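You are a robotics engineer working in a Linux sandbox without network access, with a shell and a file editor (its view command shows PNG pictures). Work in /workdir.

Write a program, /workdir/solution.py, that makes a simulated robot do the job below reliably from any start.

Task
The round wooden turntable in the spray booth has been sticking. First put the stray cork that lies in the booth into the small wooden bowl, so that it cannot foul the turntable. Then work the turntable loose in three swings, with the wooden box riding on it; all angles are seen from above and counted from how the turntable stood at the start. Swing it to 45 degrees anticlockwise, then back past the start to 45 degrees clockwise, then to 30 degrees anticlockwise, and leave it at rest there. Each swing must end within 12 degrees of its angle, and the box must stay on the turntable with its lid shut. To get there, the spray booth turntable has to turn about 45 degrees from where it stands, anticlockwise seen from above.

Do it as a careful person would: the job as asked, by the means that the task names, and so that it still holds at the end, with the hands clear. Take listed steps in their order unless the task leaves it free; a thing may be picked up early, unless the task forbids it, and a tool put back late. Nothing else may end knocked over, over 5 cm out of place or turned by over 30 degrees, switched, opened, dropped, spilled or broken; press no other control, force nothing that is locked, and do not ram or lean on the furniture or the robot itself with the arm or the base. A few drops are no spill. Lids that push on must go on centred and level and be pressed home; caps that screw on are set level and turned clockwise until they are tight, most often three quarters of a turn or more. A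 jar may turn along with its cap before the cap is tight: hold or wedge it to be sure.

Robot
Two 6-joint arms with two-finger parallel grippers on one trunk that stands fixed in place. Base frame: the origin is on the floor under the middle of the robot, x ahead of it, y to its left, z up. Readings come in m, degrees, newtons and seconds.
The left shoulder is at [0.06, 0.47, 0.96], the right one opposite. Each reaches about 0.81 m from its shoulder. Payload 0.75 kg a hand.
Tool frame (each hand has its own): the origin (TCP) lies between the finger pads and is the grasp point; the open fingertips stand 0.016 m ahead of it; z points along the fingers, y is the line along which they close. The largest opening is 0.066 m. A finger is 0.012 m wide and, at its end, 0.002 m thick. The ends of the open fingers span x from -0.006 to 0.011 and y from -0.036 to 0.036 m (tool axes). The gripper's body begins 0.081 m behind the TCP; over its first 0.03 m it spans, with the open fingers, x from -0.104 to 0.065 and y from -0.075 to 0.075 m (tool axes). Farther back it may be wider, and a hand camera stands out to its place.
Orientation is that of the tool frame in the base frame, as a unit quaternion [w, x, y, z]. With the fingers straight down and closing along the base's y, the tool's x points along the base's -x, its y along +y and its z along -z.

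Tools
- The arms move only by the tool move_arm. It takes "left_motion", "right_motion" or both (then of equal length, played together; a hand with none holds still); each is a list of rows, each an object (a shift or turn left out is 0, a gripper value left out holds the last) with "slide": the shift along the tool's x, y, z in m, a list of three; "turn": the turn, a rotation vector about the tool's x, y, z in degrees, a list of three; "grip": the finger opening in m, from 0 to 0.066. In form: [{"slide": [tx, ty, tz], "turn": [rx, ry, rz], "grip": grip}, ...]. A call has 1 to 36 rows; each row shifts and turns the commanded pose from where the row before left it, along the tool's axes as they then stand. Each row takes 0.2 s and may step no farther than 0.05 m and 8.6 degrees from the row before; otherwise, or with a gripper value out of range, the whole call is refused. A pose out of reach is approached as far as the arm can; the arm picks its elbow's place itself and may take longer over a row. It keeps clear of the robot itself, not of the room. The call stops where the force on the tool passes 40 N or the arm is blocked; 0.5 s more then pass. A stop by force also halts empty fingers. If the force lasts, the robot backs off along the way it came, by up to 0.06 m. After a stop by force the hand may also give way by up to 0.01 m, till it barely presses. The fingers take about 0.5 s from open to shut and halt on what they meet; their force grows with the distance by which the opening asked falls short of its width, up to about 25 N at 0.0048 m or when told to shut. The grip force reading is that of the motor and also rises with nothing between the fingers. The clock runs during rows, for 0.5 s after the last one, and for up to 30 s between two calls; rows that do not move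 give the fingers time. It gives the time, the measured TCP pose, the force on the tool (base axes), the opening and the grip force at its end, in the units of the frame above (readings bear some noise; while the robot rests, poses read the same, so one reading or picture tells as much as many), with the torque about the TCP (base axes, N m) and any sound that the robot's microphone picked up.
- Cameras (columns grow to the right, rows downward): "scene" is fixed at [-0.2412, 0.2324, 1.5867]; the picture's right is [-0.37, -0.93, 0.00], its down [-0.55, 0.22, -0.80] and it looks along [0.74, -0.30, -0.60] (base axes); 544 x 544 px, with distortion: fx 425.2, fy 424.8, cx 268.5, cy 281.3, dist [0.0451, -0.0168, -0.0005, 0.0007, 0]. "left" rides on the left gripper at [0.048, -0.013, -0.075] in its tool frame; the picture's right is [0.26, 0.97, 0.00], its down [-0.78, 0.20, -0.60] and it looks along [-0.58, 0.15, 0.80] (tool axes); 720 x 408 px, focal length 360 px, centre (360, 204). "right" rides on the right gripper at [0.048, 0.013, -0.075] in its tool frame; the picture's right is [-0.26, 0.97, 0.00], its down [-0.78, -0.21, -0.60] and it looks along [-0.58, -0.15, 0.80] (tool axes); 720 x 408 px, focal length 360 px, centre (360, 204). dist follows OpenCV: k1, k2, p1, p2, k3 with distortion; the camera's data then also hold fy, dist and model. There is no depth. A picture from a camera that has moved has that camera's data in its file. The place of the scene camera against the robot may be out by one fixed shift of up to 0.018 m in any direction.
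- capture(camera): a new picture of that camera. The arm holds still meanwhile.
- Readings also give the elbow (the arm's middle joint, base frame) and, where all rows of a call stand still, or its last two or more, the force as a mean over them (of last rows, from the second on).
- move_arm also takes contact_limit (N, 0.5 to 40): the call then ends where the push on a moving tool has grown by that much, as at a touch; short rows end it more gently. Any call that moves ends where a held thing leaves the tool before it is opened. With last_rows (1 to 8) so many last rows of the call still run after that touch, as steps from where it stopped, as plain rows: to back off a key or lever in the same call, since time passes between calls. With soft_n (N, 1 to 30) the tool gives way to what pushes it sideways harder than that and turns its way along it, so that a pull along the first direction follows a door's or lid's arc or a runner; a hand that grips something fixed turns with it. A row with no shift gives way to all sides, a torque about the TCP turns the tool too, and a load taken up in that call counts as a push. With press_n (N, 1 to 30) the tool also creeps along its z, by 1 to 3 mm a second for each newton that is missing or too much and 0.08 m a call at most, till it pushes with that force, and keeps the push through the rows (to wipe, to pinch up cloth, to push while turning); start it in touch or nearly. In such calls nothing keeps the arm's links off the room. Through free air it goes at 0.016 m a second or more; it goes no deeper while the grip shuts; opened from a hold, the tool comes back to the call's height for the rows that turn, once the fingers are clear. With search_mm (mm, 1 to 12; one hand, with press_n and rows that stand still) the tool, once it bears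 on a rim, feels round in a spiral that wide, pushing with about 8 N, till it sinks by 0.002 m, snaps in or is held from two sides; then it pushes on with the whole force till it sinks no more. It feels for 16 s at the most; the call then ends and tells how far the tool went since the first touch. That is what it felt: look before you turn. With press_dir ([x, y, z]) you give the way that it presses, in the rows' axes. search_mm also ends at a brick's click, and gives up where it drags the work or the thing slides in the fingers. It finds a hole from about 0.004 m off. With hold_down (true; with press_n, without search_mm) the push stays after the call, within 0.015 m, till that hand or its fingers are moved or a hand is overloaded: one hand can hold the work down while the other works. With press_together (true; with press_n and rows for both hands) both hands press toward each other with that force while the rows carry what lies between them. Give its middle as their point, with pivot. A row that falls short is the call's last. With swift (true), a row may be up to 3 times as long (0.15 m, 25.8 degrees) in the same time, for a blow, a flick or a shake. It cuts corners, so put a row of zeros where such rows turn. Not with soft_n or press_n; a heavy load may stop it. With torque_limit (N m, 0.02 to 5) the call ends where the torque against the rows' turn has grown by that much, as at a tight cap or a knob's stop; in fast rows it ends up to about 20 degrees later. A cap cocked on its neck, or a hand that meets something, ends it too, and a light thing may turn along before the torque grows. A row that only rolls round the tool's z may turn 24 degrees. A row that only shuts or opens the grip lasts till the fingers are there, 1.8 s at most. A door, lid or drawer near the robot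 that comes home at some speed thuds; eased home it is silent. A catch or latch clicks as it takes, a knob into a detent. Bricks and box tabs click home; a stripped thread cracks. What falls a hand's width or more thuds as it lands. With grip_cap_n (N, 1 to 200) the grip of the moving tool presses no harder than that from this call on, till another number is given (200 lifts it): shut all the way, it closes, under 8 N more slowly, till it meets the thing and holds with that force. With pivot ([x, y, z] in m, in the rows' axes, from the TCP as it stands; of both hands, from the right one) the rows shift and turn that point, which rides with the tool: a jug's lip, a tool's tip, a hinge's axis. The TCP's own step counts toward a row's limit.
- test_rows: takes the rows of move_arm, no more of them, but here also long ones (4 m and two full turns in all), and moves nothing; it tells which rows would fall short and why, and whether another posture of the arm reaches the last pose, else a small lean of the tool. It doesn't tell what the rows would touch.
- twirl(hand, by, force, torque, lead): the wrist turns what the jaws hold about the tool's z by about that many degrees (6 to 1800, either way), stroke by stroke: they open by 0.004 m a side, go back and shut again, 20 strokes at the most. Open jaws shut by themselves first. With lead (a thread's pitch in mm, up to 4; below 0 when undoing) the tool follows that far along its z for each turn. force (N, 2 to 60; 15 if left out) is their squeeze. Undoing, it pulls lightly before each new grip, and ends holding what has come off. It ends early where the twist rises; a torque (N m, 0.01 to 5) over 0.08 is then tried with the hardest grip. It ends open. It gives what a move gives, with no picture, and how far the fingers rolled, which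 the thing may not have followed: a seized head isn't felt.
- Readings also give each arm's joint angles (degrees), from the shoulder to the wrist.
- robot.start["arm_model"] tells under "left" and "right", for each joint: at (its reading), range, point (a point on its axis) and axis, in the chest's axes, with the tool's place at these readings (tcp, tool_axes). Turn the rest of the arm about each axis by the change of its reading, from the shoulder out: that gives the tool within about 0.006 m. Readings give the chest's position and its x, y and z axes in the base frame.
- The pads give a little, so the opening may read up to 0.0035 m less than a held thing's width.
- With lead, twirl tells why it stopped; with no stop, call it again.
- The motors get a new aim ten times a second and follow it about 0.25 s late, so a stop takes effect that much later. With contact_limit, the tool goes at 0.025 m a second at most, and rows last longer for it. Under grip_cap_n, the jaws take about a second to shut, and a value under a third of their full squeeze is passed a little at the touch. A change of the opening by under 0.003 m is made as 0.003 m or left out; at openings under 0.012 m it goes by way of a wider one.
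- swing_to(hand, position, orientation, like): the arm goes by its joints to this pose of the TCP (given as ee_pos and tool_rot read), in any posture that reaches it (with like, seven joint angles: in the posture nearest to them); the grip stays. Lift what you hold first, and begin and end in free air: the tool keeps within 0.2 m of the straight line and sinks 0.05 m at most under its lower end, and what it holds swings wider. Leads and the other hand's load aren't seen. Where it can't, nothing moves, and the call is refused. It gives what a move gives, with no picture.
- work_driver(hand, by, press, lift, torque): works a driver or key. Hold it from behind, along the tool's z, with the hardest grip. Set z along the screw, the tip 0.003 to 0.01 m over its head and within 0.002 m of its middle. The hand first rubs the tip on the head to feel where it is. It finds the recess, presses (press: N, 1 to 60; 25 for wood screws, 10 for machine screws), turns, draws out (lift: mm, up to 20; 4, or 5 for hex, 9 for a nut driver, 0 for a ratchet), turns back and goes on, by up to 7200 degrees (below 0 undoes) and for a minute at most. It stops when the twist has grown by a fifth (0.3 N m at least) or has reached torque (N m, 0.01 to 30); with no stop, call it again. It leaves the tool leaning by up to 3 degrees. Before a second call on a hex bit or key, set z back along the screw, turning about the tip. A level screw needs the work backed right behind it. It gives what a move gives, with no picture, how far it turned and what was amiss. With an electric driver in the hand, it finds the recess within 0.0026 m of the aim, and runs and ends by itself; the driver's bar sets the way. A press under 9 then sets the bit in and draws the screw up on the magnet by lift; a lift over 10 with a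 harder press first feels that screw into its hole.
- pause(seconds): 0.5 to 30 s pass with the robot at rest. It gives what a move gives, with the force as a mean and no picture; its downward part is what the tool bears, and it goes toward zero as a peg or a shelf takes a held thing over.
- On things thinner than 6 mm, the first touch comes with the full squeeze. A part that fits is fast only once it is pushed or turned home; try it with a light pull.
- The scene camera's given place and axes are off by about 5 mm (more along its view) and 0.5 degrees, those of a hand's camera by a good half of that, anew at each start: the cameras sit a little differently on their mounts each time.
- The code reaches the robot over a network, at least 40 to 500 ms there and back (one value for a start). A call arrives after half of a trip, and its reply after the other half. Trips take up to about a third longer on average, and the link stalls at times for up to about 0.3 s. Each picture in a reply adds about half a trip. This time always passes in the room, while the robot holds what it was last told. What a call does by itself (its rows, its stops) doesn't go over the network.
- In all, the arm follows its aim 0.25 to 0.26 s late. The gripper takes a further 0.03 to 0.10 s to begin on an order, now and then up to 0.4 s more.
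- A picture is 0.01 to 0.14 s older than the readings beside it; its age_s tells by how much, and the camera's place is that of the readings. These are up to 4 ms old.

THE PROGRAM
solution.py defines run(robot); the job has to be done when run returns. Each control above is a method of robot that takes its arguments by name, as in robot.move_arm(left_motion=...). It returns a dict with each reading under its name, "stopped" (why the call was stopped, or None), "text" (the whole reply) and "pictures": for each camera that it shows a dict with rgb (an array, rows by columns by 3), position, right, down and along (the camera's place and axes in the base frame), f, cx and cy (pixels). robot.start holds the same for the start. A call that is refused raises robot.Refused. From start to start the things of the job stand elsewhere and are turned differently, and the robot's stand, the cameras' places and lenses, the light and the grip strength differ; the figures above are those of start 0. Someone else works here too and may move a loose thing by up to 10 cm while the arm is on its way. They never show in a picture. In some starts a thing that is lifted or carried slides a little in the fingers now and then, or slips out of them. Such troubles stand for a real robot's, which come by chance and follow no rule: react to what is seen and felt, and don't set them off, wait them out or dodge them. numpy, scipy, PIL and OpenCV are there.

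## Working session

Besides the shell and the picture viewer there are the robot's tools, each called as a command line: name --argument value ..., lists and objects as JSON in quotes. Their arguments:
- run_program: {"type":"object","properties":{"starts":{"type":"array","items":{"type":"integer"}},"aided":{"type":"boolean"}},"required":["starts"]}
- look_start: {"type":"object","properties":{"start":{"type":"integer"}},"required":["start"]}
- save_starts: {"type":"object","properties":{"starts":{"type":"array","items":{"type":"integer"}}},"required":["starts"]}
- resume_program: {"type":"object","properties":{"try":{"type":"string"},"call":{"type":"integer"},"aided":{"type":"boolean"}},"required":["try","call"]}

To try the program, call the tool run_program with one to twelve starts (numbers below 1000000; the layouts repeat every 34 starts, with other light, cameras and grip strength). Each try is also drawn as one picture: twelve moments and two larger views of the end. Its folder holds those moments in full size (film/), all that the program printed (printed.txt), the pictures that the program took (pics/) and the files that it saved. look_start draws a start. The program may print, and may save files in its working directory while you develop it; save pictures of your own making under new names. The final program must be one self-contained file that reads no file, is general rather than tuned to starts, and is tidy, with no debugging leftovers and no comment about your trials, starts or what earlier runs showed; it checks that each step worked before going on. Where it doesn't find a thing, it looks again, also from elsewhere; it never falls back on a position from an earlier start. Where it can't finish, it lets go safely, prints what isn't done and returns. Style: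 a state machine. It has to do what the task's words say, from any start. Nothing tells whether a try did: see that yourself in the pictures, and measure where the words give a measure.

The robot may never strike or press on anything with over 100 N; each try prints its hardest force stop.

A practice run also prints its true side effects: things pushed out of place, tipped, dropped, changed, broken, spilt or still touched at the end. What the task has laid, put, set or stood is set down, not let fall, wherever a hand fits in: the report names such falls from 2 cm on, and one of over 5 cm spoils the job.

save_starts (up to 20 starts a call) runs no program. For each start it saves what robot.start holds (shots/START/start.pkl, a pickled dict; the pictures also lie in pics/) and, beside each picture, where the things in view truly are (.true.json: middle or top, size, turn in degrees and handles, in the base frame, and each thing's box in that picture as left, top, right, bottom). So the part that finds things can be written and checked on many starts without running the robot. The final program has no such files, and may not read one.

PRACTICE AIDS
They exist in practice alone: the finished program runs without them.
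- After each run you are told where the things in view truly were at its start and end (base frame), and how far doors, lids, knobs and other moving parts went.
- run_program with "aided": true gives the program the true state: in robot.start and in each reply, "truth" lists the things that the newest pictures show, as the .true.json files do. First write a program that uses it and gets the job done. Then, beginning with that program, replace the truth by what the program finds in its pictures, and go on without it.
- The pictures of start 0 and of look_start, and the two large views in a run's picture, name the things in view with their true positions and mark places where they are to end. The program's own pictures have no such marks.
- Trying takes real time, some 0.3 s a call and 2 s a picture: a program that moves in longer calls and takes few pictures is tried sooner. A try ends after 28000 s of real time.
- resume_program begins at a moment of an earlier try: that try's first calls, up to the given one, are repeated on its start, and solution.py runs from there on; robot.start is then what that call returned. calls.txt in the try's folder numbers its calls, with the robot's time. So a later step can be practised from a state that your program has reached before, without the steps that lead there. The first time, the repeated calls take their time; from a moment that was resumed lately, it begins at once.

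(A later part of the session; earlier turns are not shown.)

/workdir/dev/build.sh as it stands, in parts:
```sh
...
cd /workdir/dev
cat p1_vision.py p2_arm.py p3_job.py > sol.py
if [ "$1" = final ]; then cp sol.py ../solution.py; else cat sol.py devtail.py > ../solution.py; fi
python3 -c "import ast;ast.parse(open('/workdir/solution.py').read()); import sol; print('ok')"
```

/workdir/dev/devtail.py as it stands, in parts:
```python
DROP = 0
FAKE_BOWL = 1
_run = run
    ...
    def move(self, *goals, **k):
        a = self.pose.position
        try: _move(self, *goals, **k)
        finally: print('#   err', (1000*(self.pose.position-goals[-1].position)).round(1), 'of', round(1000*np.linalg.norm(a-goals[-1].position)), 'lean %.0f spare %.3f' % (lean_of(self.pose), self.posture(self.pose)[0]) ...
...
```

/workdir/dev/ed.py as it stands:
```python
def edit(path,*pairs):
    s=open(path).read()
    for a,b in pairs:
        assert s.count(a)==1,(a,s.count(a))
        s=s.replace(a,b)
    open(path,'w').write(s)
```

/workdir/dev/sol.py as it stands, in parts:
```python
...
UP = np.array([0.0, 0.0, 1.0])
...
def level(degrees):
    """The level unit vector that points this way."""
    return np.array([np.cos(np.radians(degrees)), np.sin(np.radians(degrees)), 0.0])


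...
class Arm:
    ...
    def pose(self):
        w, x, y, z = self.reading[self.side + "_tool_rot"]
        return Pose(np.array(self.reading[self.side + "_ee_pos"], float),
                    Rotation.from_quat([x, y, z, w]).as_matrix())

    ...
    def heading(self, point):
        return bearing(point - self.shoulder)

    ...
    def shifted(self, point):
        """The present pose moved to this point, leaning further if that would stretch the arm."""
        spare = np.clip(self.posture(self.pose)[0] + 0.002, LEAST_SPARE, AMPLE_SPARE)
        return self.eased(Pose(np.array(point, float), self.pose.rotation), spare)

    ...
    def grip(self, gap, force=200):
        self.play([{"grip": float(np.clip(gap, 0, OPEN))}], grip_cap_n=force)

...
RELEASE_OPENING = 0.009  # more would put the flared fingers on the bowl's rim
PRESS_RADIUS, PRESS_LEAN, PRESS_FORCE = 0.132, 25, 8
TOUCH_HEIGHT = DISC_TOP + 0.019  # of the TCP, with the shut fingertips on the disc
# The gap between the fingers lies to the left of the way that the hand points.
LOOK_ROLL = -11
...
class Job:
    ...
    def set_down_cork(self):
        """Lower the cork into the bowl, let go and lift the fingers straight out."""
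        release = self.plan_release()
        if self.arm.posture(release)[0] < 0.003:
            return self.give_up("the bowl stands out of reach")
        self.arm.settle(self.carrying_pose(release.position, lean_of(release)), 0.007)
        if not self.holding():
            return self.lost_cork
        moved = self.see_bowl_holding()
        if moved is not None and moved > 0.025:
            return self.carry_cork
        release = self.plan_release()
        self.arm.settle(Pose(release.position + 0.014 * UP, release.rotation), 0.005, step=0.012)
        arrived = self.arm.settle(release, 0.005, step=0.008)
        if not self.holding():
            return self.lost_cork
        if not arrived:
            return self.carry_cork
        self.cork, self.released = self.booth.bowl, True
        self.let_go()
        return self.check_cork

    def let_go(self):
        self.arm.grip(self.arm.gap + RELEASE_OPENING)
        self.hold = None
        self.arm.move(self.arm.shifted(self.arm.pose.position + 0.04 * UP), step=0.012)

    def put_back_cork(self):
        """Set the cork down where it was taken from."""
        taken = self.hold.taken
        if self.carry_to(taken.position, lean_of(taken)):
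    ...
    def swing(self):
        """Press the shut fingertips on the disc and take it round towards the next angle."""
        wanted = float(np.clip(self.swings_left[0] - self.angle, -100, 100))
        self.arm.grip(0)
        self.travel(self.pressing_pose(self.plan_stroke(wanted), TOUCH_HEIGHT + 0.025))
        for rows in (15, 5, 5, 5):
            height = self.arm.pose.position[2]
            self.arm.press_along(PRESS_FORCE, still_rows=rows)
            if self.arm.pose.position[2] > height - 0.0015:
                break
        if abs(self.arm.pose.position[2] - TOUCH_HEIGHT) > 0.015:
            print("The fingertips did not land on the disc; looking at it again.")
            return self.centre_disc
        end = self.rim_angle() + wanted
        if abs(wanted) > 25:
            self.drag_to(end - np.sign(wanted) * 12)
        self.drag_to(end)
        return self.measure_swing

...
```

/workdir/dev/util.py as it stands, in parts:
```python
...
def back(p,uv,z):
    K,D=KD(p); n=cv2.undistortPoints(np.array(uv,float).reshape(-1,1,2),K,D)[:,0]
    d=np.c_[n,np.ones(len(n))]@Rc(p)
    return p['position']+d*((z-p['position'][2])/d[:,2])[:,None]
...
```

```bash
cd /workdir/dev && python3 - <<'E'
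from ed import edit
edit('p3_job.py',
("PRESS_RADIUS, PRESS_LEAN, PRESS_FORCE = 0.132, 25, 8\n", "PRESS_RADIUS, PRESS_LEAN, PRESS_FORCE = 0.132, 25, 8\nSWING_LEAD = 2.5  # degrees by which the disc trails the fingertips\n"),
("        wanted = float(np.clip(self.swings_left[0] - self.angle, -100, 100))\n",
 "        short = self.swings_left[0] - self.angle\n        wanted = float(np.clip(short + np.sign(short) * SWING_LEAD, -100, 100))\n"),
("""    def let_go(self):
        self.arm.grip(self.arm.gap + RELEASE_OPENING)
        self.hold = None
        self.arm.move(self.arm.shifted(self.arm.pose.position + 0.04 * UP), step=0.012)
""", """    def let_go(self):
        \"\"\"Open a little and lift the fingers off the cork: straight up, then up and back.\"\"\"
        self.arm.grip(self.arm.gap + RELEASE_OPENING)
        self.hold = None
        here = self.arm.pose.position
        way = [here + 0.015 * UP, here + 0.045 * UP - 0.02 * level(self.arm.heading(here))]
        self.arm.move(*map(self.arm.shifted, way), step=0.012)
"""),
('"""Lower the cork into the bowl, let go and lift the fingers straight out."""', '"""Lower the cork into the bowl and let go."""'))
edit('devtail.py', ("FAKE_BOWL = 1", "FAKE_BOWL = 0"))
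E
./build.sh; awk 'length>120{print FILENAME": "FNR": "length}' p1_vision.py p2_arm.py p3_job.py; python3 -m pyflakes sol.py 2>&1 | head; python3 - <<'E'
import re,ast
src=open('/workdir/dev/sol.py').read()
t=ast.parse(src)
names=set()
for n in ast.walk(t):
    if isinstance(n,(ast.FunctionDef,ast.ClassDef)): names.add(n.name)
for n in t.body:
    if isinstance(n,ast.Assign):
        for x in ast.walk(n.targets[0]):
            if isinstance(x,ast.Name): names.add(x.id)
for m in re.findall(r'self\.(\w+)',src): names.add(m)
print([n for n in names if len(re.findall(r'\b'+n+r'\b',src))<2])
E
```

```text
ok
python3.13: No module named pyflakes
[]
```

run_program --starts '[3401,3402,3406,3409,3410,3411,3412,3413,3416,3417,3418,3419]' --aided true

```text
start 3401: the program ran to its end; ended at 179 s after 104 calls; force stops 2, the hardest at 40 N; side effects: none; picture: runs/015_start3401/film.png
truly, at the start (base frame, m): bottle cork middle [0.492, 0.167, 0.887], turned 138.0 degrees; nut bowl middle [0.607, -0.007, 0.891], turned 122.0 degrees; spray booth turntable middle [0.69, 0.25, 0.906], turned to 0.0 degrees (shut 0.0, open 360.0); settled paint tin middle [0.47, -0.45, 0.927], turned -90.0 degrees; spray booth fan switch middle [0.381, -0.18, 1.156], turned to -0.0 degrees (shut 0.0, open 50.0); tin shaker door middle [0.679, -0.454, 1.101], turned to 0.0 degrees (shut 0.0, open 110.0); keepsake box lid middle [0.688, 0.25, 0.996], turned to -0.0 degrees (shut 0.0, open 100.0)
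truly, at the end (base frame, m): bottle cork middle [0.624, -0.012, 0.897], turned -102.0 degrees; nut bowl middle [0.607, -0.007, 0.891], turned 122.0 degrees; spray booth turntable middle [0.69, 0.25, 0.906], turned to 30.1 degrees (shut 0.0, open 360.0); settled paint tin middle [0.47, -0.45, 0.927], turned -90.0 degrees; spray booth fan switch middle [0.381, -0.18, 1.156], turned to -0.0 degrees (shut 0.0, open 50.0); keepsake box lid middle [0.688, 0.249, 0.996], turned to -0.0 degrees (shut 0.0, open 100.0); tin shaker door middle [0.679, -0.454, 1.101], turned to 0.0 degrees (shut 0.0, open 110.0); keepsake box middle [0.69, 0.25, 0.954], turned -60.0 degrees
truly, parts that move: spray booth turntable turns from 0 (shut) to 360 (open) degrees: 0 at the start, -46.6 to 47.1 on the way, 30.1 at the end; spray booth fan switch turns from 0 (shut) to 50 (open) degrees: -0 at the start, -0 to -0 on the way, -0 at the end; tin shaker door turns from 0 (shut) to 110 (open) degrees: 0 at the start, 0 to 0 on the way, 0 at the end; keepsake box lid turns from 0 (shut) to 100 (open) degrees: -0 at the start, -0 to -0 on the way, -0 at the end; tin shaker start button slides from 0 (shut) to 4 (open) mm: -0 at the start, -0 to -0 on the way, -0 at the end; lacquer spray can button slides from 0 (shut) to 3 (open) mm: -0 at the start, -0 to -0 on the way, -0 at the end
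'carry_cork' was stopped: stopped in row 6 (left hand): the held thing left the tool; the commanded pose is now the measured one
The cork has left the fingers; looking for it.
'set_down_cork' was stopped: stopped in row 4 (left hand): the force on the tool passed its limit at 40 N (the readings are from after the stop); the 
'check_cork' was stopped: stopped in row 5 (left hand): the force on the tool passed its limit at 40 N (the readings are from after the stop); the com
The swing to 45 degrees ended at 47.
The swing to -45 degrees ended at -44.
The swing to 30 degrees ended at 32.
Done: the cork is in the bowl and the turntable has made its three swings.

start 3402: the program ran to its end; ended at 145 s after 75 calls; force stops 0; side effects: none; picture: runs/015_start3402/film.png
truly, at the start (base frame, m): bottle cork middle [0.58, 0.046, 0.887], turned -115.0 degrees; nut bowl middle [0.577, -0.079, 0.891], turned -172.0 degrees; spray booth turntable middle [0.74, 0.25, 0.906], turned to 0.0 degrees (shut 0.0, open 360.0); spray booth fan switch middle [0.431, -0.18, 1.156], turned to -0.0 degrees (shut 0.0, open 50.0)
truly, at the end (base frame, m): bottle cork middle [0.567, -0.083, 0.894], turned -124.0 degrees; nut bowl middle [0.577, -0.079, 0.891], turned -172.0 degrees; spray booth turntable middle [0.74, 0.25, 0.906], turned to 30.2 degrees (shut 0.0, open 360.0); spray booth fan switch middle [0.431, -0.18, 1.156], turned to -0.0 degrees (shut 0.0, open 50.0); keepsake box lid middle [0.738, 0.249, 0.996], turned to -0.0 degrees (shut 0.0, open 100.0); keepsake box middle [0.74, 0.25, 0.954], turned -60.0 degrees; settled paint tin middle [0.52, -0.45, 0.927], turned -90.0 degrees
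truly, parts that move: spray booth turntable turns from 0 (shut) to 360 (open) degrees: 0 at the start, -48.8 to 46.2 on the way, 30.2 at the end; spray booth fan switch turns from 0 (shut) to 50 (open) degrees: -0 at the start, -0 to -0 on the way, -0 at the end; keepsake box lid turns from 0 (shut) to 100 (open) degrees: -0 at the start, -0 to -0 on the way, -0 at the end; lacquer spray can button slides from 0 (shut) to 3 (open) mm: -0 at the start, -0 to -0 on the way, -0 at the end
The swing to 45 degrees ended at 44.
The swing to -45 degrees ended at -45.
The swing to 30 degrees ended at 30.
Done: the cork is in the bowl and the turntable has made its three swings.

start 3406: the program ran to its end; ended at 134 s after 78 calls; force stops 0; side effects: none; picture: runs/015_start3406/film.png
truly, at the start (base frame, m): bottle cork middle [0.53, 0.06, 0.887], turned 91.0 degrees; nut bowl middle [0.585, -0.048, 0.891], turned -20.0 degrees; spray booth turntable middle [0.64, 0.25, 0.906], turned to 0.0 degrees (shut 0.0, open 360.0); spray booth fan switch middle [0.331, -0.18, 1.156], turned to -0.0 degrees (shut 0.0, open 50.0); keepsake box lid middle [0.638, 0.25, 0.996], turned to -0.0 degrees (shut 0.0, open 100.0); keepsake box middle [0.64, 0.25, 0.954], turned -90.0 degrees
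truly, at the end (base frame, m): bottle cork middle [0.587, -0.052, 0.894], turned 53.0 degrees; nut bowl middle [0.585, -0.048, 0.891], turned -20.0 degrees; spray booth turntable middle [0.64, 0.25, 0.906], turned to 28.9 degrees (shut 0.0, open 360.0); spray booth fan switch middle [0.331, -0.18, 1.156], turned to -0.0 degrees (shut 0.0, open 50.0); keepsake box lid middle [0.638, 0.249, 0.996], turned to -0.0 degrees (shut 0.0, open 100.0); settled paint tin middle [0.42, -0.45, 0.927], turned -90.0 degrees; keepsake box middle [0.64, 0.25, 0.954], turned -61.0 degrees
truly, parts that move: spray booth turntable turns from 0 (shut) to 360 (open) degrees: 0 at the start, -46.5 to 47.8 on the way, 28.9 at the end; spray booth fan switch turns from 0 (shut) to 50 (open) degrees: -0 at the start, -0 to -0 on the way, -0 at the end; keepsake box lid turns from 0 (shut) to 100 (open) degrees: -0 at the start, -0 to -0 on the way, -0 at the end; lacquer spray can button slides from 0 (shut) to 3 (open) mm: -0 at the start, -0 to -0 on the way, -0 at the end
The swing to 45 degrees ended at 48.
The swing to -45 degrees ended at -43.
The swing to 30 degrees ended at 30.
Done: the cork is in the bowl and the turntable has made its three swings.

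start 3409: the program ran to its end; ended at 130 s after 73 calls; force stops 0; side effects: none; picture: runs/015_start3409/film.png
truly, at the start (base frame, m): bottle cork middle [0.501, 0.12, 0.887], turned 172.0 degrees; nut bowl middle [0.598, -0.016, 0.891], turned 81.0 degrees; spray booth turntable middle [0.64, 0.25, 0.906], turned to 0.0 degrees (shut 0.0, open 360.0); spray booth fan switch middle [0.331, -0.18, 1.156], turned to -0.0 degrees (shut 0.0, open 50.0); keepsake box lid middle [0.638, 0.25, 0.996], turned to -0.0 degrees (shut 0.0, open 100.0); keepsake box middle [0.64, 0.25, 0.954], turned -90.0 degrees; settled paint tin middle [0.42, -0.45, 0.927], turned -90.0 degrees
truly, at the end (base frame, m): bottle cork middle [0.596, -0.021, 0.894], turned 95.0 degrees; nut bowl middle [0.598, -0.016, 0.891], turned 80.0 degrees; spray booth turntable middle [0.64, 0.25, 0.906], turned to 26.1 degrees (shut 0.0, open 360.0); spray booth fan switch middle [0.331, -0.18, 1.156], turned to -0.0 degrees (shut 0.0, open 50.0); keepsake box lid middle [0.638, 0.249, 0.996], turned to -0.0 degrees (shut 0.0, open 100.0); settled paint tin middle [0.42, -0.45, 0.927], turned -90.0 degrees; keepsake box middle [0.64, 0.25, 0.954], turned -64.0 degrees
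truly, parts that move: spray booth turntable turns from 0 (shut) to 360 (open) degrees: 0 at the start, -43.9 to 45 on the way, 26.1 at the end; spray booth fan switch turns from 0 (shut) to 50 (open) degrees: -0 at the start, -0 to -0 on the way, -0 at the end; keepsake box lid turns from 0 (shut) to 100 (open) degrees: -0 at the start, -0 to -0 on the way, -0 at the end; lacquer spray can button slides from 0 (shut) to 3 (open) mm: -0 at the start, -0 to -0 on the way, -0 at the end
The swing to 45 degrees ended at 43.
The swing to -45 degrees ended at -41.
The swing to 30 degrees ended at 28.
Done: the cork is in the bowl and the turntable has made its three swings.

start 3410: the program ran to its end; ended at 117 s after 71 calls; force stops 0; side effects: none; picture: runs/015_start3410/film.png
truly, at the start (base frame, m): bottle cork middle [0.384, 0.071, 0.887], turned 121.0 degrees; nut bowl middle [0.602, -0.015, 0.891], turned -62.0 degrees; spray booth turntable middle [0.59, 0.3, 0.906], turned to 0.0 degrees (shut 0.0, open 360.0); settled paint tin middle [0.37, -0.4, 0.927], turned -90.0 degrees; keepsake box lid middle [0.588, 0.3, 0.996], turned to -0.0 degrees (shut 0.0, open 100.0); tin shaker door middle [0.579, -0.404, 1.101], turned to 0.0 degrees (shut 0.0, open 110.0); keepsake box middle [0.59, 0.3, 0.954], turned -90.0 degrees; spray booth fan switch middle [0.281, -0.13, 1.156], turned to -0.0 degrees (shut 0.0, open 50.0); tin shaker stop button middle [0.584, -0.422, 0.912], slid to -0.0 (shut 0.0, open 0.004); tin shaker start button middle [0.584, -0.378, 0.912], slid to -0.0 (shut 0.0, open 0.004); resin inlay tile middle [0.38, -0.8, 0.888], turned -82.0 degrees; curing box door middle [0.579, -0.805, 1.066], turned to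 0.0 degrees (shut 0.0, open 110.0)
truly, at the end (base frame, m): bottle cork middle [0.593, -0.024, 0.894], turned 132.0 degrees; nut bowl middle [0.597, -0.016, 0.891], turned -62.0 degrees; spray booth turntable middle [0.59, 0.3, 0.906], turned to 25.1 degrees (shut 0.0, open 360.0); settled paint tin middle [0.37, -0.4, 0.927], turned -90.0 degrees; tin shaker door middle [0.579, -0.404, 1.101], turned to 0.0 degrees (shut 0.0, open 110.0); spray booth fan switch middle [0.281, -0.13, 1.156], turned to -0.0 degrees (shut 0.0, open 50.0); keepsake box lid middle [0.588, 0.299, 0.996], turned to -0.0 degrees (shut 0.0, open 100.0); tin shaker stop button middle [0.584, -0.422, 0.912], slid to -0.0 (shut 0.0, open 0.004); tin shaker start button middle [0.584, -0.378, 0.912], slid to -0.0 (shut 0.0, open 0.004); keepsake box middle [0.59, 0.3, 0.954], turned -65.0 degrees; resin inlay tile middle [0.38, -0.8, 0.888], turned -82.0 degrees; curing box door middle [0.579, -0.805, 1.066], turned to 0.0 degrees (shut 0.0, open 110.0)
truly, parts that move: spray booth turntable turns from 0 (shut) to 360 (open) degrees: 0 at the start, -45.9 to 44.8 on the way, 25.1 at the end; keepsake box lid turns from 0 (shut) to 100 (open) degrees: -0 at the start, -0 to -0 on the way, -0 at the end; tin shaker door turns from 0 (shut) to 110 (open) degrees: 0 at the start, 0 to 0 on the way, 0 at the end; spray booth fan switch turns from 0 (shut) to 50 (open) degrees: -0 at the start, -0 to -0 on the way, -0 at the end; tin shaker stop button slides from 0 (shut) to 4 (open) mm: -0 at the start, -0 to -0 on the way, -0 at the end; tin shaker start button slides from 0 (shut) to 4 (open) mm: -0 at the start, -0 to -0 on the way, -0 at the end; curing box door turns from 0 (shut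) to 110 (open) degrees: 0 at the start, 0 to 0 on the way, 0 at the end; lacquer spray can button slides from 0 (shut) to 3 (open) mm: -0 at the start, -0 to -0 on the way, -0 at the end
The swing to 45 degrees ended at 43.
The swing to -45 degrees ended at -41.
The swing to 30 degrees ended at 25.
Done: the cork is in the bowl and the turntable has made its three swings.

start 3411: the program ran to its end; ended at 139 s after 88 calls; force stops 0; side effects: nut bowl was pushed out of place; picture: runs/015_start3411/film.png
truly, at the start (base frame, m): bottle cork middle [0.623, -0.019, 0.887], turned -30.0 degrees; nut bowl middle [0.461, -0.068, 0.891], turned -137.0 degrees; spray booth turntable middle [0.64, 0.25, 0.906], turned to 0.0 degrees (shut 0.0, open 360.0); settled paint tin middle [0.42, -0.45, 0.927], turned -90.0 degrees; resin inlay tile middle [0.43, -0.85, 0.888], turned -82.0 degrees; curing box door middle [0.629, -0.855, 1.066], turned to 0.0 degrees (shut 0.0, open 110.0); tin shaker door middle [0.629, -0.454, 1.101], turned to 0.0 degrees (shut 0.0, open 110.0); curing box start button middle [0.634, -0.828, 0.906], slid to -0.0 (shut 0.0, open 0.004); tin shaker stop button middle [0.634, -0.472, 0.912], slid to -0.0 (shut 0.0, open 0.004); spray booth fan switch middle [0.331, -0.18, 1.156], turned to -0.0 degrees (shut 0.0, open 50.0); curing box stop button middle [0.634, -0.872, 0.906], slid to -0.0 (shut 0.0, open 0.004); keepsake box lid middle [0.638, 0.25, 0.996], turned to -0.0 degrees (shut 0.0, open 100.0); keepsake box middle [0.64, 0.25, 0.954], turned -90.0 degrees
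truly, at the end (base frame, m): bottle cork middle [0.623, -0.019, 0.887], turned -30.0 degrees; nut bowl middle [0.529, -0.072, 0.891], turned -139.0 degrees; spray booth turntable middle [0.64, 0.25, 0.906], turned to 0.0 degrees (shut 0.0, open 360.0); keepsake box lid middle [0.638, 0.25, 0.996], turned to -0.0 degrees (shut 0.0, open 100.0); keepsake box middle [0.64, 0.25, 0.954], turned -90.0 degrees; settled paint tin middle [0.42, -0.45, 0.927], turned -90.0 degrees; resin inlay tile middle [0.43, -0.85, 0.888], turned -82.0 degrees; curing box door middle [0.629, -0.855, 1.066], turned to 0.0 degrees (shut 0.0, open 110.0); tin shaker door middle [0.629, -0.454, 1.101], turned to 0.0 degrees (shut 0.0, open 110.0); spray booth fan switch middle [0.331, -0.18, 1.156], turned to -0.0 degrees (shut 0.0, open 50.0); curing box start button middle [0.634, -0.828, 0.906], slid to -0.0 (shut 0.0, open 0.004); tin shaker stop button middle [0.634, -0.472, 0.912], slid to -0.0 (shut 0.0, open 0.004); lacquer spray can button middle [0.876, -0.07, 1.06], slid to -0.0 (shut 0.0, open 0.003); lacquer spray can middle [0.876, -0.07, 0.961], turned 90.0 degrees; curing box stop button middle [0.634, -0.872, 0.906], slid to -0.0 (shut 0.0, open 0.004)
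truly, parts that move: spray booth turntable turns from 0 (shut) to 360 (open) degrees: 0 at the start, 0 to 0 on the way, 0 at the end; curing box door turns from 0 (shut) to 110 (open) degrees: 0 at the start, 0 to 0 on the way, 0 at the end; tin shaker door turns from 0 (shut) to 110 (open) degrees: 0 at the start, 0 to 0 on the way, 0 at the end; curing box start button slides from 0 (shut) to 4 (open) mm: -0 at the start, -0 to -0 on the way, -0 at the end; tin shaker stop button slides from 0 (shut) to 4 (open) mm: -0 at the start, -0 to -0 on the way, -0 at the end; spray booth fan switch turns from 0 (shut) to 50 (open) degrees: -0 at the start, -0 to -0 on the way, -0 at the end; curing box stop button slides from 0 (shut) to 4 (open) mm: -0 at the start, -0 to -0 on the way, -0 at the end; keepsake box lid turns from 0 (shut) to 100 (open) degrees: -0 at the start, -0 to -0 on the way, -0 at the end
Not done: 'reach_for_cork' kept failing; the cork is not in the bowl; the swing to 45 degrees was not made; the swing to -45 degrees was not made; the

start 3412: the program ran to its end; ended at 133 s after 76 calls; force stops 1, the hardest at 40 N; side effects: none; picture: runs/015_start3412/film.png
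truly, at the start (base frame, m): bottle cork middle [0.518, 0.073, 0.887], turned -126.0 degrees; nut bowl middle [0.568, -0.058, 0.891], turned 148.0 degrees; spray booth turntable middle [0.69, 0.25, 0.906], turned to 0.0 degrees (shut 0.0, open 360.0); keepsake box lid middle [0.688, 0.25, 0.996], turned to -0.0 degrees (shut 0.0, open 100.0); keepsake box middle [0.69, 0.25, 0.954], turned -90.0 degrees
truly, at the end (base frame, m): bottle cork middle [0.577, -0.065, 0.894], turned -136.0 degrees; nut bowl middle [0.568, -0.058, 0.891], turned 148.0 degrees; spray booth turntable middle [0.69, 0.25, 0.906], turned to 25.2 degrees (shut 0.0, open 360.0); spray booth fan switch middle [0.381, -0.18, 1.156], turned to -0.0 degrees (shut 0.0, open 50.0); keepsake box lid middle [0.688, 0.249, 0.996], turned to -0.0 degrees (shut 0.0, open 100.0); keepsake box middle [0.69, 0.25, 0.954], turned -65.0 degrees; settled paint tin middle [0.47, -0.45, 0.927], turned -90.0 degrees
truly, parts that move: spray booth turntable turns from 0 (shut) to 360 (open) degrees: 0 at the start, -46.8 to 44.9 on the way, 25.2 at the end; keepsake box lid turns from 0 (shut) to 100 (open) degrees: -0 at the start, -0 to -0 on the way, -0 at the end; lacquer spray can button slides from 0 (shut) to 3 (open) mm: -0 at the start, -0 to -0 on the way, -0 at the end; tin shaker door turns from 0 (shut) to 110 (open) degrees: 0 at the start, 0 to 0 on the way, 0 at the end; spray booth fan switch turns from 0 (shut) to 50 (open) degrees: -0 at the start, -0 to -0 on the way, -0 at the end
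'set_down_cork' was stopped: stopped in row 4 (left hand): the force on the tool passed its limit at 40 N (the readings are from after the stop); the 
The swing to 45 degrees ended at 43.
The swing to -45 degrees ended at -42.
The swing to 30 degrees ended at 28.
Done: the cork is in the bowl and the turntable has made its three swings.

start 3413: the program ran to its end; ended at 138 s after 72 calls; force stops 0; side effects: none; picture: runs/015_start3413/film.png
truly, at the start (base frame, m): bottle cork middle [0.447, 0.115, 0.887], turned -18.0 degrees; nut bowl middle [0.475, -0.066, 0.891], turned 121.0 degrees; spray booth turntable middle [0.69, 0.25, 0.906], turned to 0.0 degrees (shut 0.0, open 360.0); spray booth fan switch middle [0.381, -0.18, 1.156], turned to -0.0 degrees (shut 0.0, open 50.0); keepsake box lid middle [0.688, 0.25, 0.996], turned to -0.0 degrees (shut 0.0, open 100.0); keepsake box middle [0.69, 0.25, 0.954], turned -90.0 degrees
truly, at the end (base frame, m): bottle cork middle [0.476, -0.065, 0.894], turned -29.0 degrees; nut bowl middle [0.475, -0.066, 0.891], turned 121.0 degrees; spray booth turntable middle [0.69, 0.25, 0.906], turned to 28.0 degrees (shut 0.0, open 360.0); spray booth fan switch middle [0.381, -0.18, 1.156], turned to -0.0 degrees (shut 0.0, open 50.0); keepsake box lid middle [0.688, 0.249, 0.996], turned to -0.0 degrees (shut 0.0, open 100.0); keepsake box middle [0.69, 0.25, 0.954], turned -62.0 degrees; settled paint tin middle [0.47, -0.45, 0.927], turned -90.0 degrees
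truly, parts that move: spray booth turntable turns from 0 (shut) to 360 (open) degrees: 0 at the start, -46.1 to 44.9 on the way, 28 at the end; spray booth fan switch turns from 0 (shut) to 50 (open) degrees: -0 at the start, -0 to -0 on the way, -0 at the end; keepsake box lid turns from 0 (shut) to 100 (open) degrees: -0 at the start, -0 to -0 on the way, -0 at the end; lacquer spray can button slides from 0 (shut) to 3 (open) mm: -0 at the start, -0 to -0 on the way, -0 at the end
The swing to 45 degrees ended at 44.
The swing to -45 degrees ended at -44.
The swing to 30 degrees ended at 29.
Done: the cork is in the bowl and the turntable has made its three swings.

start 3416: the program ran to its end; ended at 126 s after 71 calls; force stops 0; side effects: none; picture: runs/015_start3416/film.png
truly, at the start (base frame, m): bottle cork middle [0.379, 0.237, 0.887], turned 71.0 degrees; nut bowl middle [0.588, 0.026, 0.891], turned -4.0 degrees; spray booth turntable middle [0.64, 0.25, 0.906], turned to 0.0 degrees (shut 0.0, open 360.0); settled paint tin middle [0.42, -0.45, 0.927], turned -90.0 degrees; spray booth fan switch middle [0.331, -0.18, 1.156], turned to -0.0 degrees (shut 0.0, open 50.0); keepsake box lid middle [0.638, 0.25, 0.996], turned to -0.0 degrees (shut 0.0, open 100.0); keepsake box middle [0.64, 0.25, 0.954], turned -90.0 degrees; tin shaker door middle [0.629, -0.454, 1.101], turned to 0.0 degrees (shut 0.0, open 110.0); tin shaker stop button middle [0.634, -0.472, 0.912], slid to -0.0 (shut 0.0, open 0.004); tin shaker start button middle [0.634, -0.428, 0.912], slid to -0.0 (shut 0.0, open 0.004)
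truly, at the end (base frame, m): bottle cork middle [0.605, 0.025, 0.897], turned 68.0 degrees; nut bowl middle [0.589, 0.026, 0.891], turned -3.0 degrees; spray booth turntable middle [0.64, 0.25, 0.906], turned to 29.6 degrees (shut 0.0, open 360.0); settled paint tin middle [0.42, -0.45, 0.927], turned -90.0 degrees; spray booth fan switch middle [0.331, -0.18, 1.156], turned to -0.0 degrees (shut 0.0, open 50.0); tin shaker door middle [0.629, -0.454, 1.101], turned to 0.0 degrees (shut 0.0, open 110.0); keepsake box lid middle [0.638, 0.249, 0.996], turned to -0.0 degrees (shut 0.0, open 100.0); keepsake box middle [0.64, 0.25, 0.954], turned -60.0 degrees; tin shaker stop button middle [0.634, -0.472, 0.912], slid to -0.0 (shut 0.0, open 0.004); tin shaker start button middle [0.634, -0.428, 0.912], slid to -0.0 (shut 0.0, open 0.004)
truly, parts that move: spray booth turntable turns from 0 (shut) to 360 (open) degrees: 0 at the start, -48.9 to 44.5 on the way, 29.6 at the end; spray booth fan switch turns from 0 (shut) to 50 (open) degrees: -0 at the start, -0 to -0 on the way, -0 at the end; keepsake box lid turns from 0 (shut) to 100 (open) degrees: -0 at the start, -0 to -0 on the way, -0 at the end; tin shaker door turns from 0 (shut) to 110 (open) degrees: 0 at the start, 0 to 0 on the way, 0 at the end; tin shaker stop button slides from 0 (shut) to 4 (open) mm: -0 at the start, -0 to -0 on the way, -0 at the end; tin shaker start button slides from 0 (shut) to 4 (open) mm: -0 at the start, -0 to -0 on the way, -0 at the end; lacquer spray can button slides from 0 (shut) to 3 (open) mm: -0 at the start, -0 to -0 on the way, -0 at the end
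The swing to 45 degrees ended at 45.
The swing to -45 degrees ended at -45.
The swing to 30 degrees ended at 32.
Done: the cork is in the bowl and the turntable has made its three swings.

start 3417: the program ran to its end; ended at 120 s after 71 calls; force stops 0; side effects: none; picture: runs/015_start3417/film.png
truly, at the start (base frame, m): bottle cork middle [0.478, 0.096, 0.887], turned 126.0 degrees; nut bowl middle [0.608, -0.03, 0.891], turned 113.0 degrees; spray booth turntable middle [0.59, 0.3, 0.906], turned to 0.0 degrees (shut 0.0, open 360.0); settled paint tin middle [0.37, -0.4, 0.927], turned -90.0 degrees; tin shaker door middle [0.579, -0.404, 1.101], turned to 0.0 degrees (shut 0.0, open 110.0); spray booth fan switch middle [0.281, -0.13, 1.156], turned to -0.0 degrees (shut 0.0, open 50.0); keepsake box lid middle [0.588, 0.3, 0.996], turned to -0.0 degrees (shut 0.0, open 100.0); tin shaker stop button middle [0.584, -0.422, 0.912], slid to -0.0 (shut 0.0, open 0.004); keepsake box middle [0.59, 0.3, 0.954], turned -90.0 degrees; tin shaker start button middle [0.584, -0.378, 0.912], slid to -0.0 (shut 0.0, open 0.004); resin inlay tile middle [0.38, -0.8, 0.888], turned -82.0 degrees; curing box door middle [0.579, -0.805, 1.066], turned to 0.0 degrees (shut 0.0, open 110.0)
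truly, at the end (base frame, m): bottle cork middle [0.59, -0.033, 0.894], turned 97.0 degrees; nut bowl middle [0.605, -0.029, 0.891], turned 115.0 degrees; spray booth turntable middle [0.59, 0.3, 0.906], turned to 28.9 degrees (shut 0.0, open 360.0); settled paint tin middle [0.37, -0.4, 0.927], turned -90.0 degrees; tin shaker door middle [0.579, -0.404, 1.101], turned to 0.0 degrees (shut 0.0, open 110.0); spray booth fan switch middle [0.281, -0.13, 1.156], turned to -0.0 degrees (shut 0.0, open 50.0); keepsake box lid middle [0.588, 0.299, 0.996], turned to -0.0 degrees (shut 0.0, open 100.0); tin shaker stop button middle [0.584, -0.422, 0.912], slid to -0.0 (shut 0.0, open 0.004); tin shaker start button middle [0.584, -0.378, 0.912], slid to -0.0 (shut 0.0, open 0.004); keepsake box middle [0.59, 0.3, 0.954], turned -61.0 degrees; resin inlay tile middle [0.38, -0.8, 0.888], turned -82.0 degrees; curing box door middle [0.579, -0.805, 1.066], turned to 0.0 degrees (shut 0.0, open 110.0)
truly, parts that move: spray booth turntable turns from 0 (shut) to 360 (open) degrees: 0 at the start, -47.1 to 46.8 on the way, 28.9 at the end; tin shaker door turns from 0 (shut) to 110 (open) degrees: 0 at the start, 0 to 0 on the way, 0 at the end; spray booth fan switch turns from 0 (shut) to 50 (open) degrees: -0 at the start, -0 to -0 on the way, -0 at the end; keepsake box lid turns from 0 (shut) to 100 (open) degrees: -0 at the start, -0 to -0 on the way, -0 at the end; tin shaker stop button slides from 0 (shut) to 4 (open) mm: -0 at the start, -0 to -0 on the way, -0 at the end; tin shaker start button slides from 0 (shut) to 4 (open) mm: -0 at the start, -0 to -0 on the way, -0 at the end; curing box door turns from 0 (shut) to 110 (open) degrees: 0 at the start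, 0 to 0 on the way, 0 at the end; lacquer spray can button slides from 0 (shut) to 3 (open) mm: -0 at the start, -0 to -0 on the way, -0 at the end
The swing to 45 degrees ended at 45.
The swing to -45 degrees ended at -45.
The swing to 30 degrees ended at 28.
Done: the cork is in the bowl and the turntable has made its three swings.

start 3418: the program ran to its end; ended at 128 s after 71 calls; force stops 0; side effects: none; picture: runs/015_start3418/film.png
truly, at the start (base frame, m): bottle cork middle [0.486, 0.167, 0.887], turned -164.0 degrees; nut bowl middle [0.614, 0.014, 0.891], turned -95.0 degrees; spray booth turntable middle [0.69, 0.3, 0.906], turned to 0.0 degrees (shut 0.0, open 360.0); settled paint tin middle [0.47, -0.4, 0.927], turned -90.0 degrees; spray booth fan switch middle [0.381, -0.13, 1.156], turned to -0.0 degrees (shut 0.0, open 50.0); tin shaker door middle [0.679, -0.404, 1.101], turned to 0.0 degrees (shut 0.0, open 110.0); keepsake box lid middle [0.688, 0.3, 0.996], turned to -0.0 degrees (shut 0.0, open 100.0); keepsake box middle [0.69, 0.3, 0.954], turned -90.0 degrees
truly, at the end (base frame, m): bottle cork middle [0.617, 0.012, 0.894], turned -169.0 degrees; nut bowl middle [0.614, 0.014, 0.891], turned -94.0 degrees; spray booth turntable middle [0.69, 0.3, 0.906], turned to 27.6 degrees (shut 0.0, open 360.0); settled paint tin middle [0.47, -0.4, 0.927], turned -90.0 degrees; spray booth fan switch middle [0.381, -0.13, 1.156], turned to -0.0 degrees (shut 0.0, open 50.0); keepsake box lid middle [0.688, 0.299, 0.996], turned to -0.0 degrees (shut 0.0, open 100.0); tin shaker door middle [0.679, -0.404, 1.101], turned to 0.0 degrees (shut 0.0, open 110.0); keepsake box middle [0.69, 0.3, 0.954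], turned -62.0 degrees
truly, parts that move: spray booth turntable turns from 0 (shut) to 360 (open) degrees: 0 at the start, -46.4 to 45.2 on the way, 27.6 at the end; spray booth fan switch turns from 0 (shut) to 50 (open) degrees: -0 at the start, -0 to -0 on the way, -0 at the end; tin shaker door turns from 0 (shut) to 110 (open) degrees: 0 at the start, 0 to 0 on the way, 0 at the end; keepsake box lid turns from 0 (shut) to 100 (open) degrees: -0 at the start, -0 to -0 on the way, -0 at the end; lacquer spray can button slides from 0 (shut) to 3 (open) mm: -0 at the start, -0 to -0 on the way, -0 at the end; tin shaker start button slides from 0 (shut) to 4 (open) mm: -0 at the start, -0 to -0 on the way, -0 at the end; tin shaker stop button slides from 0 (shut) to 4 (open) mm: -0 at the start, -0 to -0 on the way, -0 at the end
The swing to 45 degrees ended at 45.
The swing to -45 degrees ended at -44.
The swing to 30 degrees ended at 29.
Done: the cork is in the bowl and the turntable has made its three swings.

start 3419: the program ran to its end; ended at 121 s after 77 calls; force stops 0; side effects: none; picture: runs/015_start3419/film.png
truly, at the start (base frame, m): bottle cork middle [0.638, 0.032, 0.887], turned -53.0 degrees; nut bowl middle [0.463, 0.087, 0.891], turned -9.0 degrees; spray booth turntable middle [0.59, 0.3, 0.906], turned to 0.0 degrees (shut 0.0, open 360.0); settled paint tin middle [0.37, -0.4, 0.927], turned -90.0 degrees; tin shaker door middle [0.579, -0.404, 1.101], turned to 0.0 degrees (shut 0.0, open 110.0); spray booth fan switch middle [0.281, -0.13, 1.156], turned to -0.0 degrees (shut 0.0, open 50.0); keepsake box lid middle [0.588, 0.3, 0.996], turned to -0.0 degrees (shut 0.0, open 100.0); tin shaker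 stop button middle [0.584, -0.422, 0.912], slid to -0.0 (shut 0.0, open 0.004); keepsake box middle [0.59, 0.3, 0.954], turned -90.0 degrees; tin shaker start button middle [0.584, -0.378, 0.912], slid to -0.0 (shut 0.0, open 0.004); resin inlay tile middle [0.38, -0.8, 0.888], turned -82.0 degrees; curing box door middle [0.579, -0.805, 1.066], turned to 0.0 degrees (shut 0.0, open 110.0)
truly, at the end (base frame, m): bottle cork middle [0.449, 0.088, 0.894], turned -60.0 degrees; nut bowl middle [0.462, 0.086, 0.891], turned -9.0 degrees; spray booth turntable middle [0.59, 0.3, 0.906], turned to 27.8 degrees (shut 0.0, open 360.0); settled paint tin middle [0.37, -0.4, 0.927], turned -90.0 degrees; tin shaker door middle [0.579, -0.404, 1.101], turned to 0.0 degrees (shut 0.0, open 110.0); spray booth fan switch middle [0.281, -0.13, 1.156], turned to -0.0 degrees (shut 0.0, open 50.0); keepsake box lid middle [0.588, 0.299, 0.996], turned to -0.0 degrees (shut 0.0, open 100.0); tin shaker stop button middle [0.584, -0.422, 0.912], slid to -0.0 (shut 0.0, open 0.004); tin shaker start button middle [0.584, -0.378, 0.912], slid to -0.0 (shut 0.0, open 0.004); keepsake box middle [0.59, 0.3, 0.954], turned -62.0 degrees; resin inlay tile middle [0.38, -0.8, 0.888], turned -82.0 degrees; curing box door middle [0.579, -0.805, 1.066], turned to 0.0 degrees (shut 0.0, open 110.0)
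truly, parts that move: spray booth turntable turns from 0 (shut) to 360 (open) degrees: 0 at the start, -45.9 to 45.8 on the way, 27.8 at the end; tin shaker door turns from 0 (shut) to 110 (open) degrees: 0 at the start, 0 to 0 on the way, 0 at the end; spray booth fan switch turns from 0 (shut) to 50 (open) degrees: -0 at the start, -0 to -0 on the way, -0 at the end; keepsake box lid turns from 0 (shut) to 100 (open) degrees: -0 at the start, -0 to -0 on the way, -0 at the end; tin shaker stop button slides from 0 (shut) to 4 (open) mm: -0 at the start, -0 to -0 on the way, -0 at the end; tin shaker start button slides from 0 (shut) to 4 (open) mm: -0 at the start, -0 to -0 on the way, -0 at the end; curing box door turns from 0 (shut) to 110 (open) degrees: 0 at the start, 0 to 0 on the way, 0 at the end; lacquer spray can button slides from 0 (shut) to 3 (open) mm: -0 at the start, -0 to -0 on the way, -0 at the end
The swing to 45 degrees ended at 44.
The swing to -45 degrees ended at -44.
The swing to 30 degrees ended at 28.
Done: the cork is in the bowl and the turntable has made its three swings.
```

```bash
cd /workdir && grep -v '^#   err' runs/015_start3411/trace.txt | sed -n '1,75p' | sed -E 's/look_at\///; s/look\/picture//; s/take_cork\/take_cork/take/; s/array//g' | cut -c1-170
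```

```text
1 move clear_the_way [0.2929, 0.1986, 1.1501] F [2.8, -3.3, 3.7] 0.0659  t 1.3
2 move find_disc/survey/travel [0.3291, 0.3714, 1.172] F [9.8, -3.5, 7.2] 0.0659  t 3.3
3 cap find_disc/survey/ | cork [0.623, -0.019, 0.887] 0 bowl [0.461, -0.068, 0.891] tt 0.0
4 move centre_disc/travel [0.5283, 0.4242, 1.0524] F [-15.1, 0.3, -6.1] 0.0659  t 6.1
5 cap centre_disc/ | cork [0.623, -0.019, 0.887] 0 bowl [0.461, -0.068, 0.891] tt 0.0
6 move centre_disc/travel [0.4395, 0.198, 1.053] F [-14.4, 9.4, -8.5] 0.0659  t 9.0
7 cap centre_disc/ | cork [0.623, -0.019, 0.887] 0 bowl [0.461, -0.068, 0.891] tt 0.0
8 move note_box/update_angle/see_box/travel [0.357, 0.3585, 1.1926] F [0.1, -1.5, -7.8] 0.0659  t 11.6
9 cap note_box/update_angle/see_box/ | cork [0.623, -0.019, 0.887] 0 bowl [0.461, -0.068, 0.891] tt 0.0
# see_box (BoxSighting(place=([0.6384, 0.2497, 0.918 ]), yaw=-2.0, match=0.7880985117125647), 'arc', 0.0, 'disc', ([0.6394, 0.2517, 0.918 ]))
10 move find_bowl/survey/travel [0.281, 0.2848, 1.1686] F [9.4, -7.7, 8.3] 0.0659  t 13.5
11 cap find_bowl/survey/ | cork [0.623, -0.019, 0.887] 0 bowl [0.461, -0.068, 0.891] tt 0.0
12 move find_bowl/see_bowl/travel [0.3899, 0.0245, 1.0051] F [-12.6, 15.2, -5.1] 0.0659  t 18.1
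13 cap find_bowl/see_bowl/ | cork [0.623, -0.019, 0.887] 0 bowl [0.461, -0.068, 0.891] tt 0.0
# see_bowl (False, ([ 0.4672, -0.0706,  0.909 ]))
14 move find_cork/survey/travel [0.2815, 0.2888, 1.1735] F [-0.8, -1.1, -8.9] 0.0659  t 22.6
15 cap find_cork/survey/ | cork [0.623, -0.019, 0.887] 0 bowl [0.461, -0.068, 0.891] tt 0.0
16 move find_cork/see_cork/travel [0.5484, 0.049, 0.9777] F [-18.6, 15.0, -3.6] 0.0659  t 27.9
17 cap find_cork/see_cork/ | cork [0.623, -0.019, 0.887] 0 bowl [0.461, -0.068, 0.891] tt 0.0
# note_cork (True, ([ 0.6263, -0.0187,  0.8839]), None, 'tool', ([-0.0372,  0.0192,  0.133 ]))
# plan_grasp (Grasp(lean=54.0, veer=0.0, roll=-15.0, opening=0.052), 0.013, -0.001)
18 move reach_for_cork/travel [0.5697, 0.0336, 0.9233] F [3.2, 0.0, 5.8] 0.0659  t 30.3
19 move reach_for_cork/grip [0.5689, 0.0329, 0.92] F [-3.9, 2.6, 3.0] 0.0519  t 31.3
20 cap reach_for_cork/cork_stays/ | cork [0.623, -0.019, 0.887] 0 bowl [0.537, -0.051, 0.891] tt 0.0
# note_cork (True, ([ 0.627 , -0.0223,  0.8834]), None, 'tool', ([-0.0179,  0.0014,  0.0862]))
21 move reach_for_cork/settle [0.597, 0.0069, 0.9137] F [-16.9, 15.2, 0.6] 0.0519  t 33.0
22 cap reach_for_cork/cork_stays/ | cork [0.623, -0.019, 0.887] 0 bowl [0.535, -0.06, 0.891] tt 0.0
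# note_cork (True, ([ 0.6271, -0.0223,  0.8839]), None, 'tool', ([-0.0011, -0.0019,  0.0514]))
23 move take/settle [0.624, -0.0194, 0.891] F [-21.7, 19.8, 0.8] 0.0519  t 35.1
24 cap take/cork_stays/ | cork [0.623, -0.019, 0.887] 0 bowl [0.53, -0.071, 0.891] tt 0.0
# note_cork (False, ([ 0.6271, -0.0223,  0.8839]), None, 'tool', 0)
25 move refind_cork/see_cork/travel/rise [0.5547, 0.037, 1.0549] F [16.2, -15.1, 1.0] 0.0519  t 38.2
26 move refind_cork/see_cork/travel [0.5615, 0.0393, 1.0603] F [-19.4, 14.8, -7.1] 0.0519  t 39.4
27 move refind_cork/see_cork/travel [0.5566, 0.0349, 0.9891] F [-20.5, 17.7, -6.7] 0.0519  t 41.0
28 move refind_cork/see_cork/open_hand/grip [0.5573, 0.0344, 0.9891] F [10.1, -8.4, 5.2] 0.0659  t 42.8
29 cap refind_cork/see_cork/ | cork [0.623, -0.019, 0.887] 0 bowl [0.529, -0.072, 0.891] tt 0.0
# note_cork (True, ([ 0.6281, -0.0199,  0.8826]), None, 'tool', ([-0.0029,  0.0238,  0.1368]))
# plan_grasp (Grasp(lean=58.0, veer=15.0, roll=15.0, opening=0.066), 0.012, -0.003)
30 move reach_for_cork/travel/rise [0.5313, 0.0601, 1.0586] F [12.6, -9.6, 0.5] 0.0659  t 45.5
31 move reach_for_cork/travel [0.555, 0.006, 1.0572] F [-14.2, 18.8, -4.4] 0.0659  t 47.6
32 move reach_for_cork/travel [0.5593, 0.0099, 0.9172] F [1.7, -2.3, 4.9] 0.0659  t 49.8
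33 cap reach_for_cork/cork_stays/ | cork [0.623, -0.019, 0.887] 0 bowl [0.529, -0.072, 0.891] tt 0.0
# note_cork (False, ([ 0.632 , -0.0229,  0.887 ]), None, 'tool', 0)
34 move refind_cork/see_cork/travel/rise [0.5206, 0.0401, 1.0562] F [11.7, -12.7, 0.1] 0.0659  t 52.0
35 move refind_cork/see_cork/travel [0.5653, 0.0388, 1.0586] F [-19.7, 15.1, -7.5] 0.0659  t 54.0
36 move refind_cork/see_cork/travel [0.5623, 0.0342, 0.9904] F [-20.9, 16.8, -6.6] 0.0659  t 55.6
37 cap refind_cork/see_cork/ | cork [0.623, -0.019, 0.887] 0 bowl [0.529, -0.072, 0.891] tt 0.0
# note_cork (True, ([ 0.629 , -0.0207,  0.8815]), None, 'tool', ([0.0021, 0.0191, 0.1377]))
# plan_grasp (Grasp(lean=58.0, veer=15.0, roll=15.0, opening=0.066), 0.013, -0.003)
38 move reach_for_cork/travel/rise [0.5333, 0.0614, 1.0533] F [17.0, -12.8, 1.9] 0.0659  t 58.4
39 move reach_for_cork/travel [0.5579, 0.0031, 1.0624] F [-13.2, 18.4, -5.5] 0.0659  t 60.5
40 move reach_for_cork/travel [0.5612, 0.0081, 0.9162] F [1.2, -2.6, 3.7] 0.0659  t 62.9
41 cap reach_for_cork/cork_stays/ | cork [0.623, -0.019, 0.887] 0 bowl [0.529, -0.072, 0.891] tt 0.0
# note_cork (False, ([ 0.6341, -0.0249,  0.887 ]), None, 'tool', 0)
42 move refind_cork/see_cork/travel/rise [0.5229, 0.0394, 1.0582] F [12.6, -14.2, -0.4] 0.0659  t 65.0
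43 move refind_cork/see_cork/travel [0.5671, 0.0355, 1.0594] F [-21.5, 14.3, -8.7] 0.0659  t 67.2
44 move refind_cork/see_cork/travel [0.5648, 0.0323, 0.9889] F [-20.3, 16.4, -5.1] 0.0659  t 68.9
45 cap refind_cork/see_cork/ | cork [0.623, -0.019, 0.887] 0 bowl [0.529, -0.072, 0.891] tt 0.0
# note_cork (True, ([ 0.629 , -0.0205,  0.8815]), None, 'tool', ([0.0064, 0.0186, 0.1344]))
# plan_grasp (Grasp(lean=58.0, veer=15.0, roll=15.0, opening=0.066), 0.013, -0.003)
46 move reach_for_cork/travel/rise [0.5354, 0.0619, 1.0548] F [11.0, -8.3, -0.7] 0.0659  t 71.6
47 move reach_for_cork/travel [0.5563, 0.0023, 1.0608] F [-15.0, 18.5, -5.4] 0.0659  t 73.6
48 move reach_for_cork/travel [0.562, 0.0087, 0.9164] F [1.3, -2.4, 4.7] 0.0659  t 76.0
49 cap reach_for_cork/cork_stays/ | cork [0.623, -0.019, 0.887] 0 bowl [0.529, -0.072, 0.891] tt 0.0
# note_cork (False, ([ 0.6342, -0.0247,  0.887 ]), None, 'tool', 0)
50 move refind_cork/see_cork/travel/rise [0.5255, 0.0399, 1.058] F [12.6, -14.3, 0.0] 0.0659  t 78.2
51 move refind_cork/see_cork/travel [0.5667, 0.0355, 1.0595] F [-21.0, 14.4, -8.0] 0.0659  t 80.3
52 move refind_cork/see_cork/travel [0.5656, 0.0337, 0.9885] F [-13.0, 11.4, -3.1] 0.0659  t 81.8
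53 cap refind_cork/see_cork/ | cork [0.623, -0.019, 0.887] 0 bowl [0.529, -0.072, 0.891] tt 0.0
# note_cork (True, ([ 0.6273, -0.0193,  0.8832]), None, 'tool', ([0.0066, 0.0161, 0.132 ]))
# plan_grasp (Grasp(lean=58.0, veer=15.0, roll=15.0, opening=0.066), 0.012, -0.003)
54 move reach_for_cork/travel/rise [0.5354, 0.062, 1.0517] F [7.1, -6.5, -3.1] 0.0659  t 84.7
55 move reach_for_cork/travel [0.5541, 0.005, 1.0639] F [-14.5, 18.3, -5.5] 0.0659  t 86.6
56 move reach_for_cork/travel [0.5577, 0.0093, 0.918] F [1.8, -2.5, 3.8] 0.0659  t 89.0
57 cap reach_for_cork/cork_stays/ | cork [0.623, -0.019, 0.887] 0 bowl [0.529, -0.072, 0.891] tt 0.0
```

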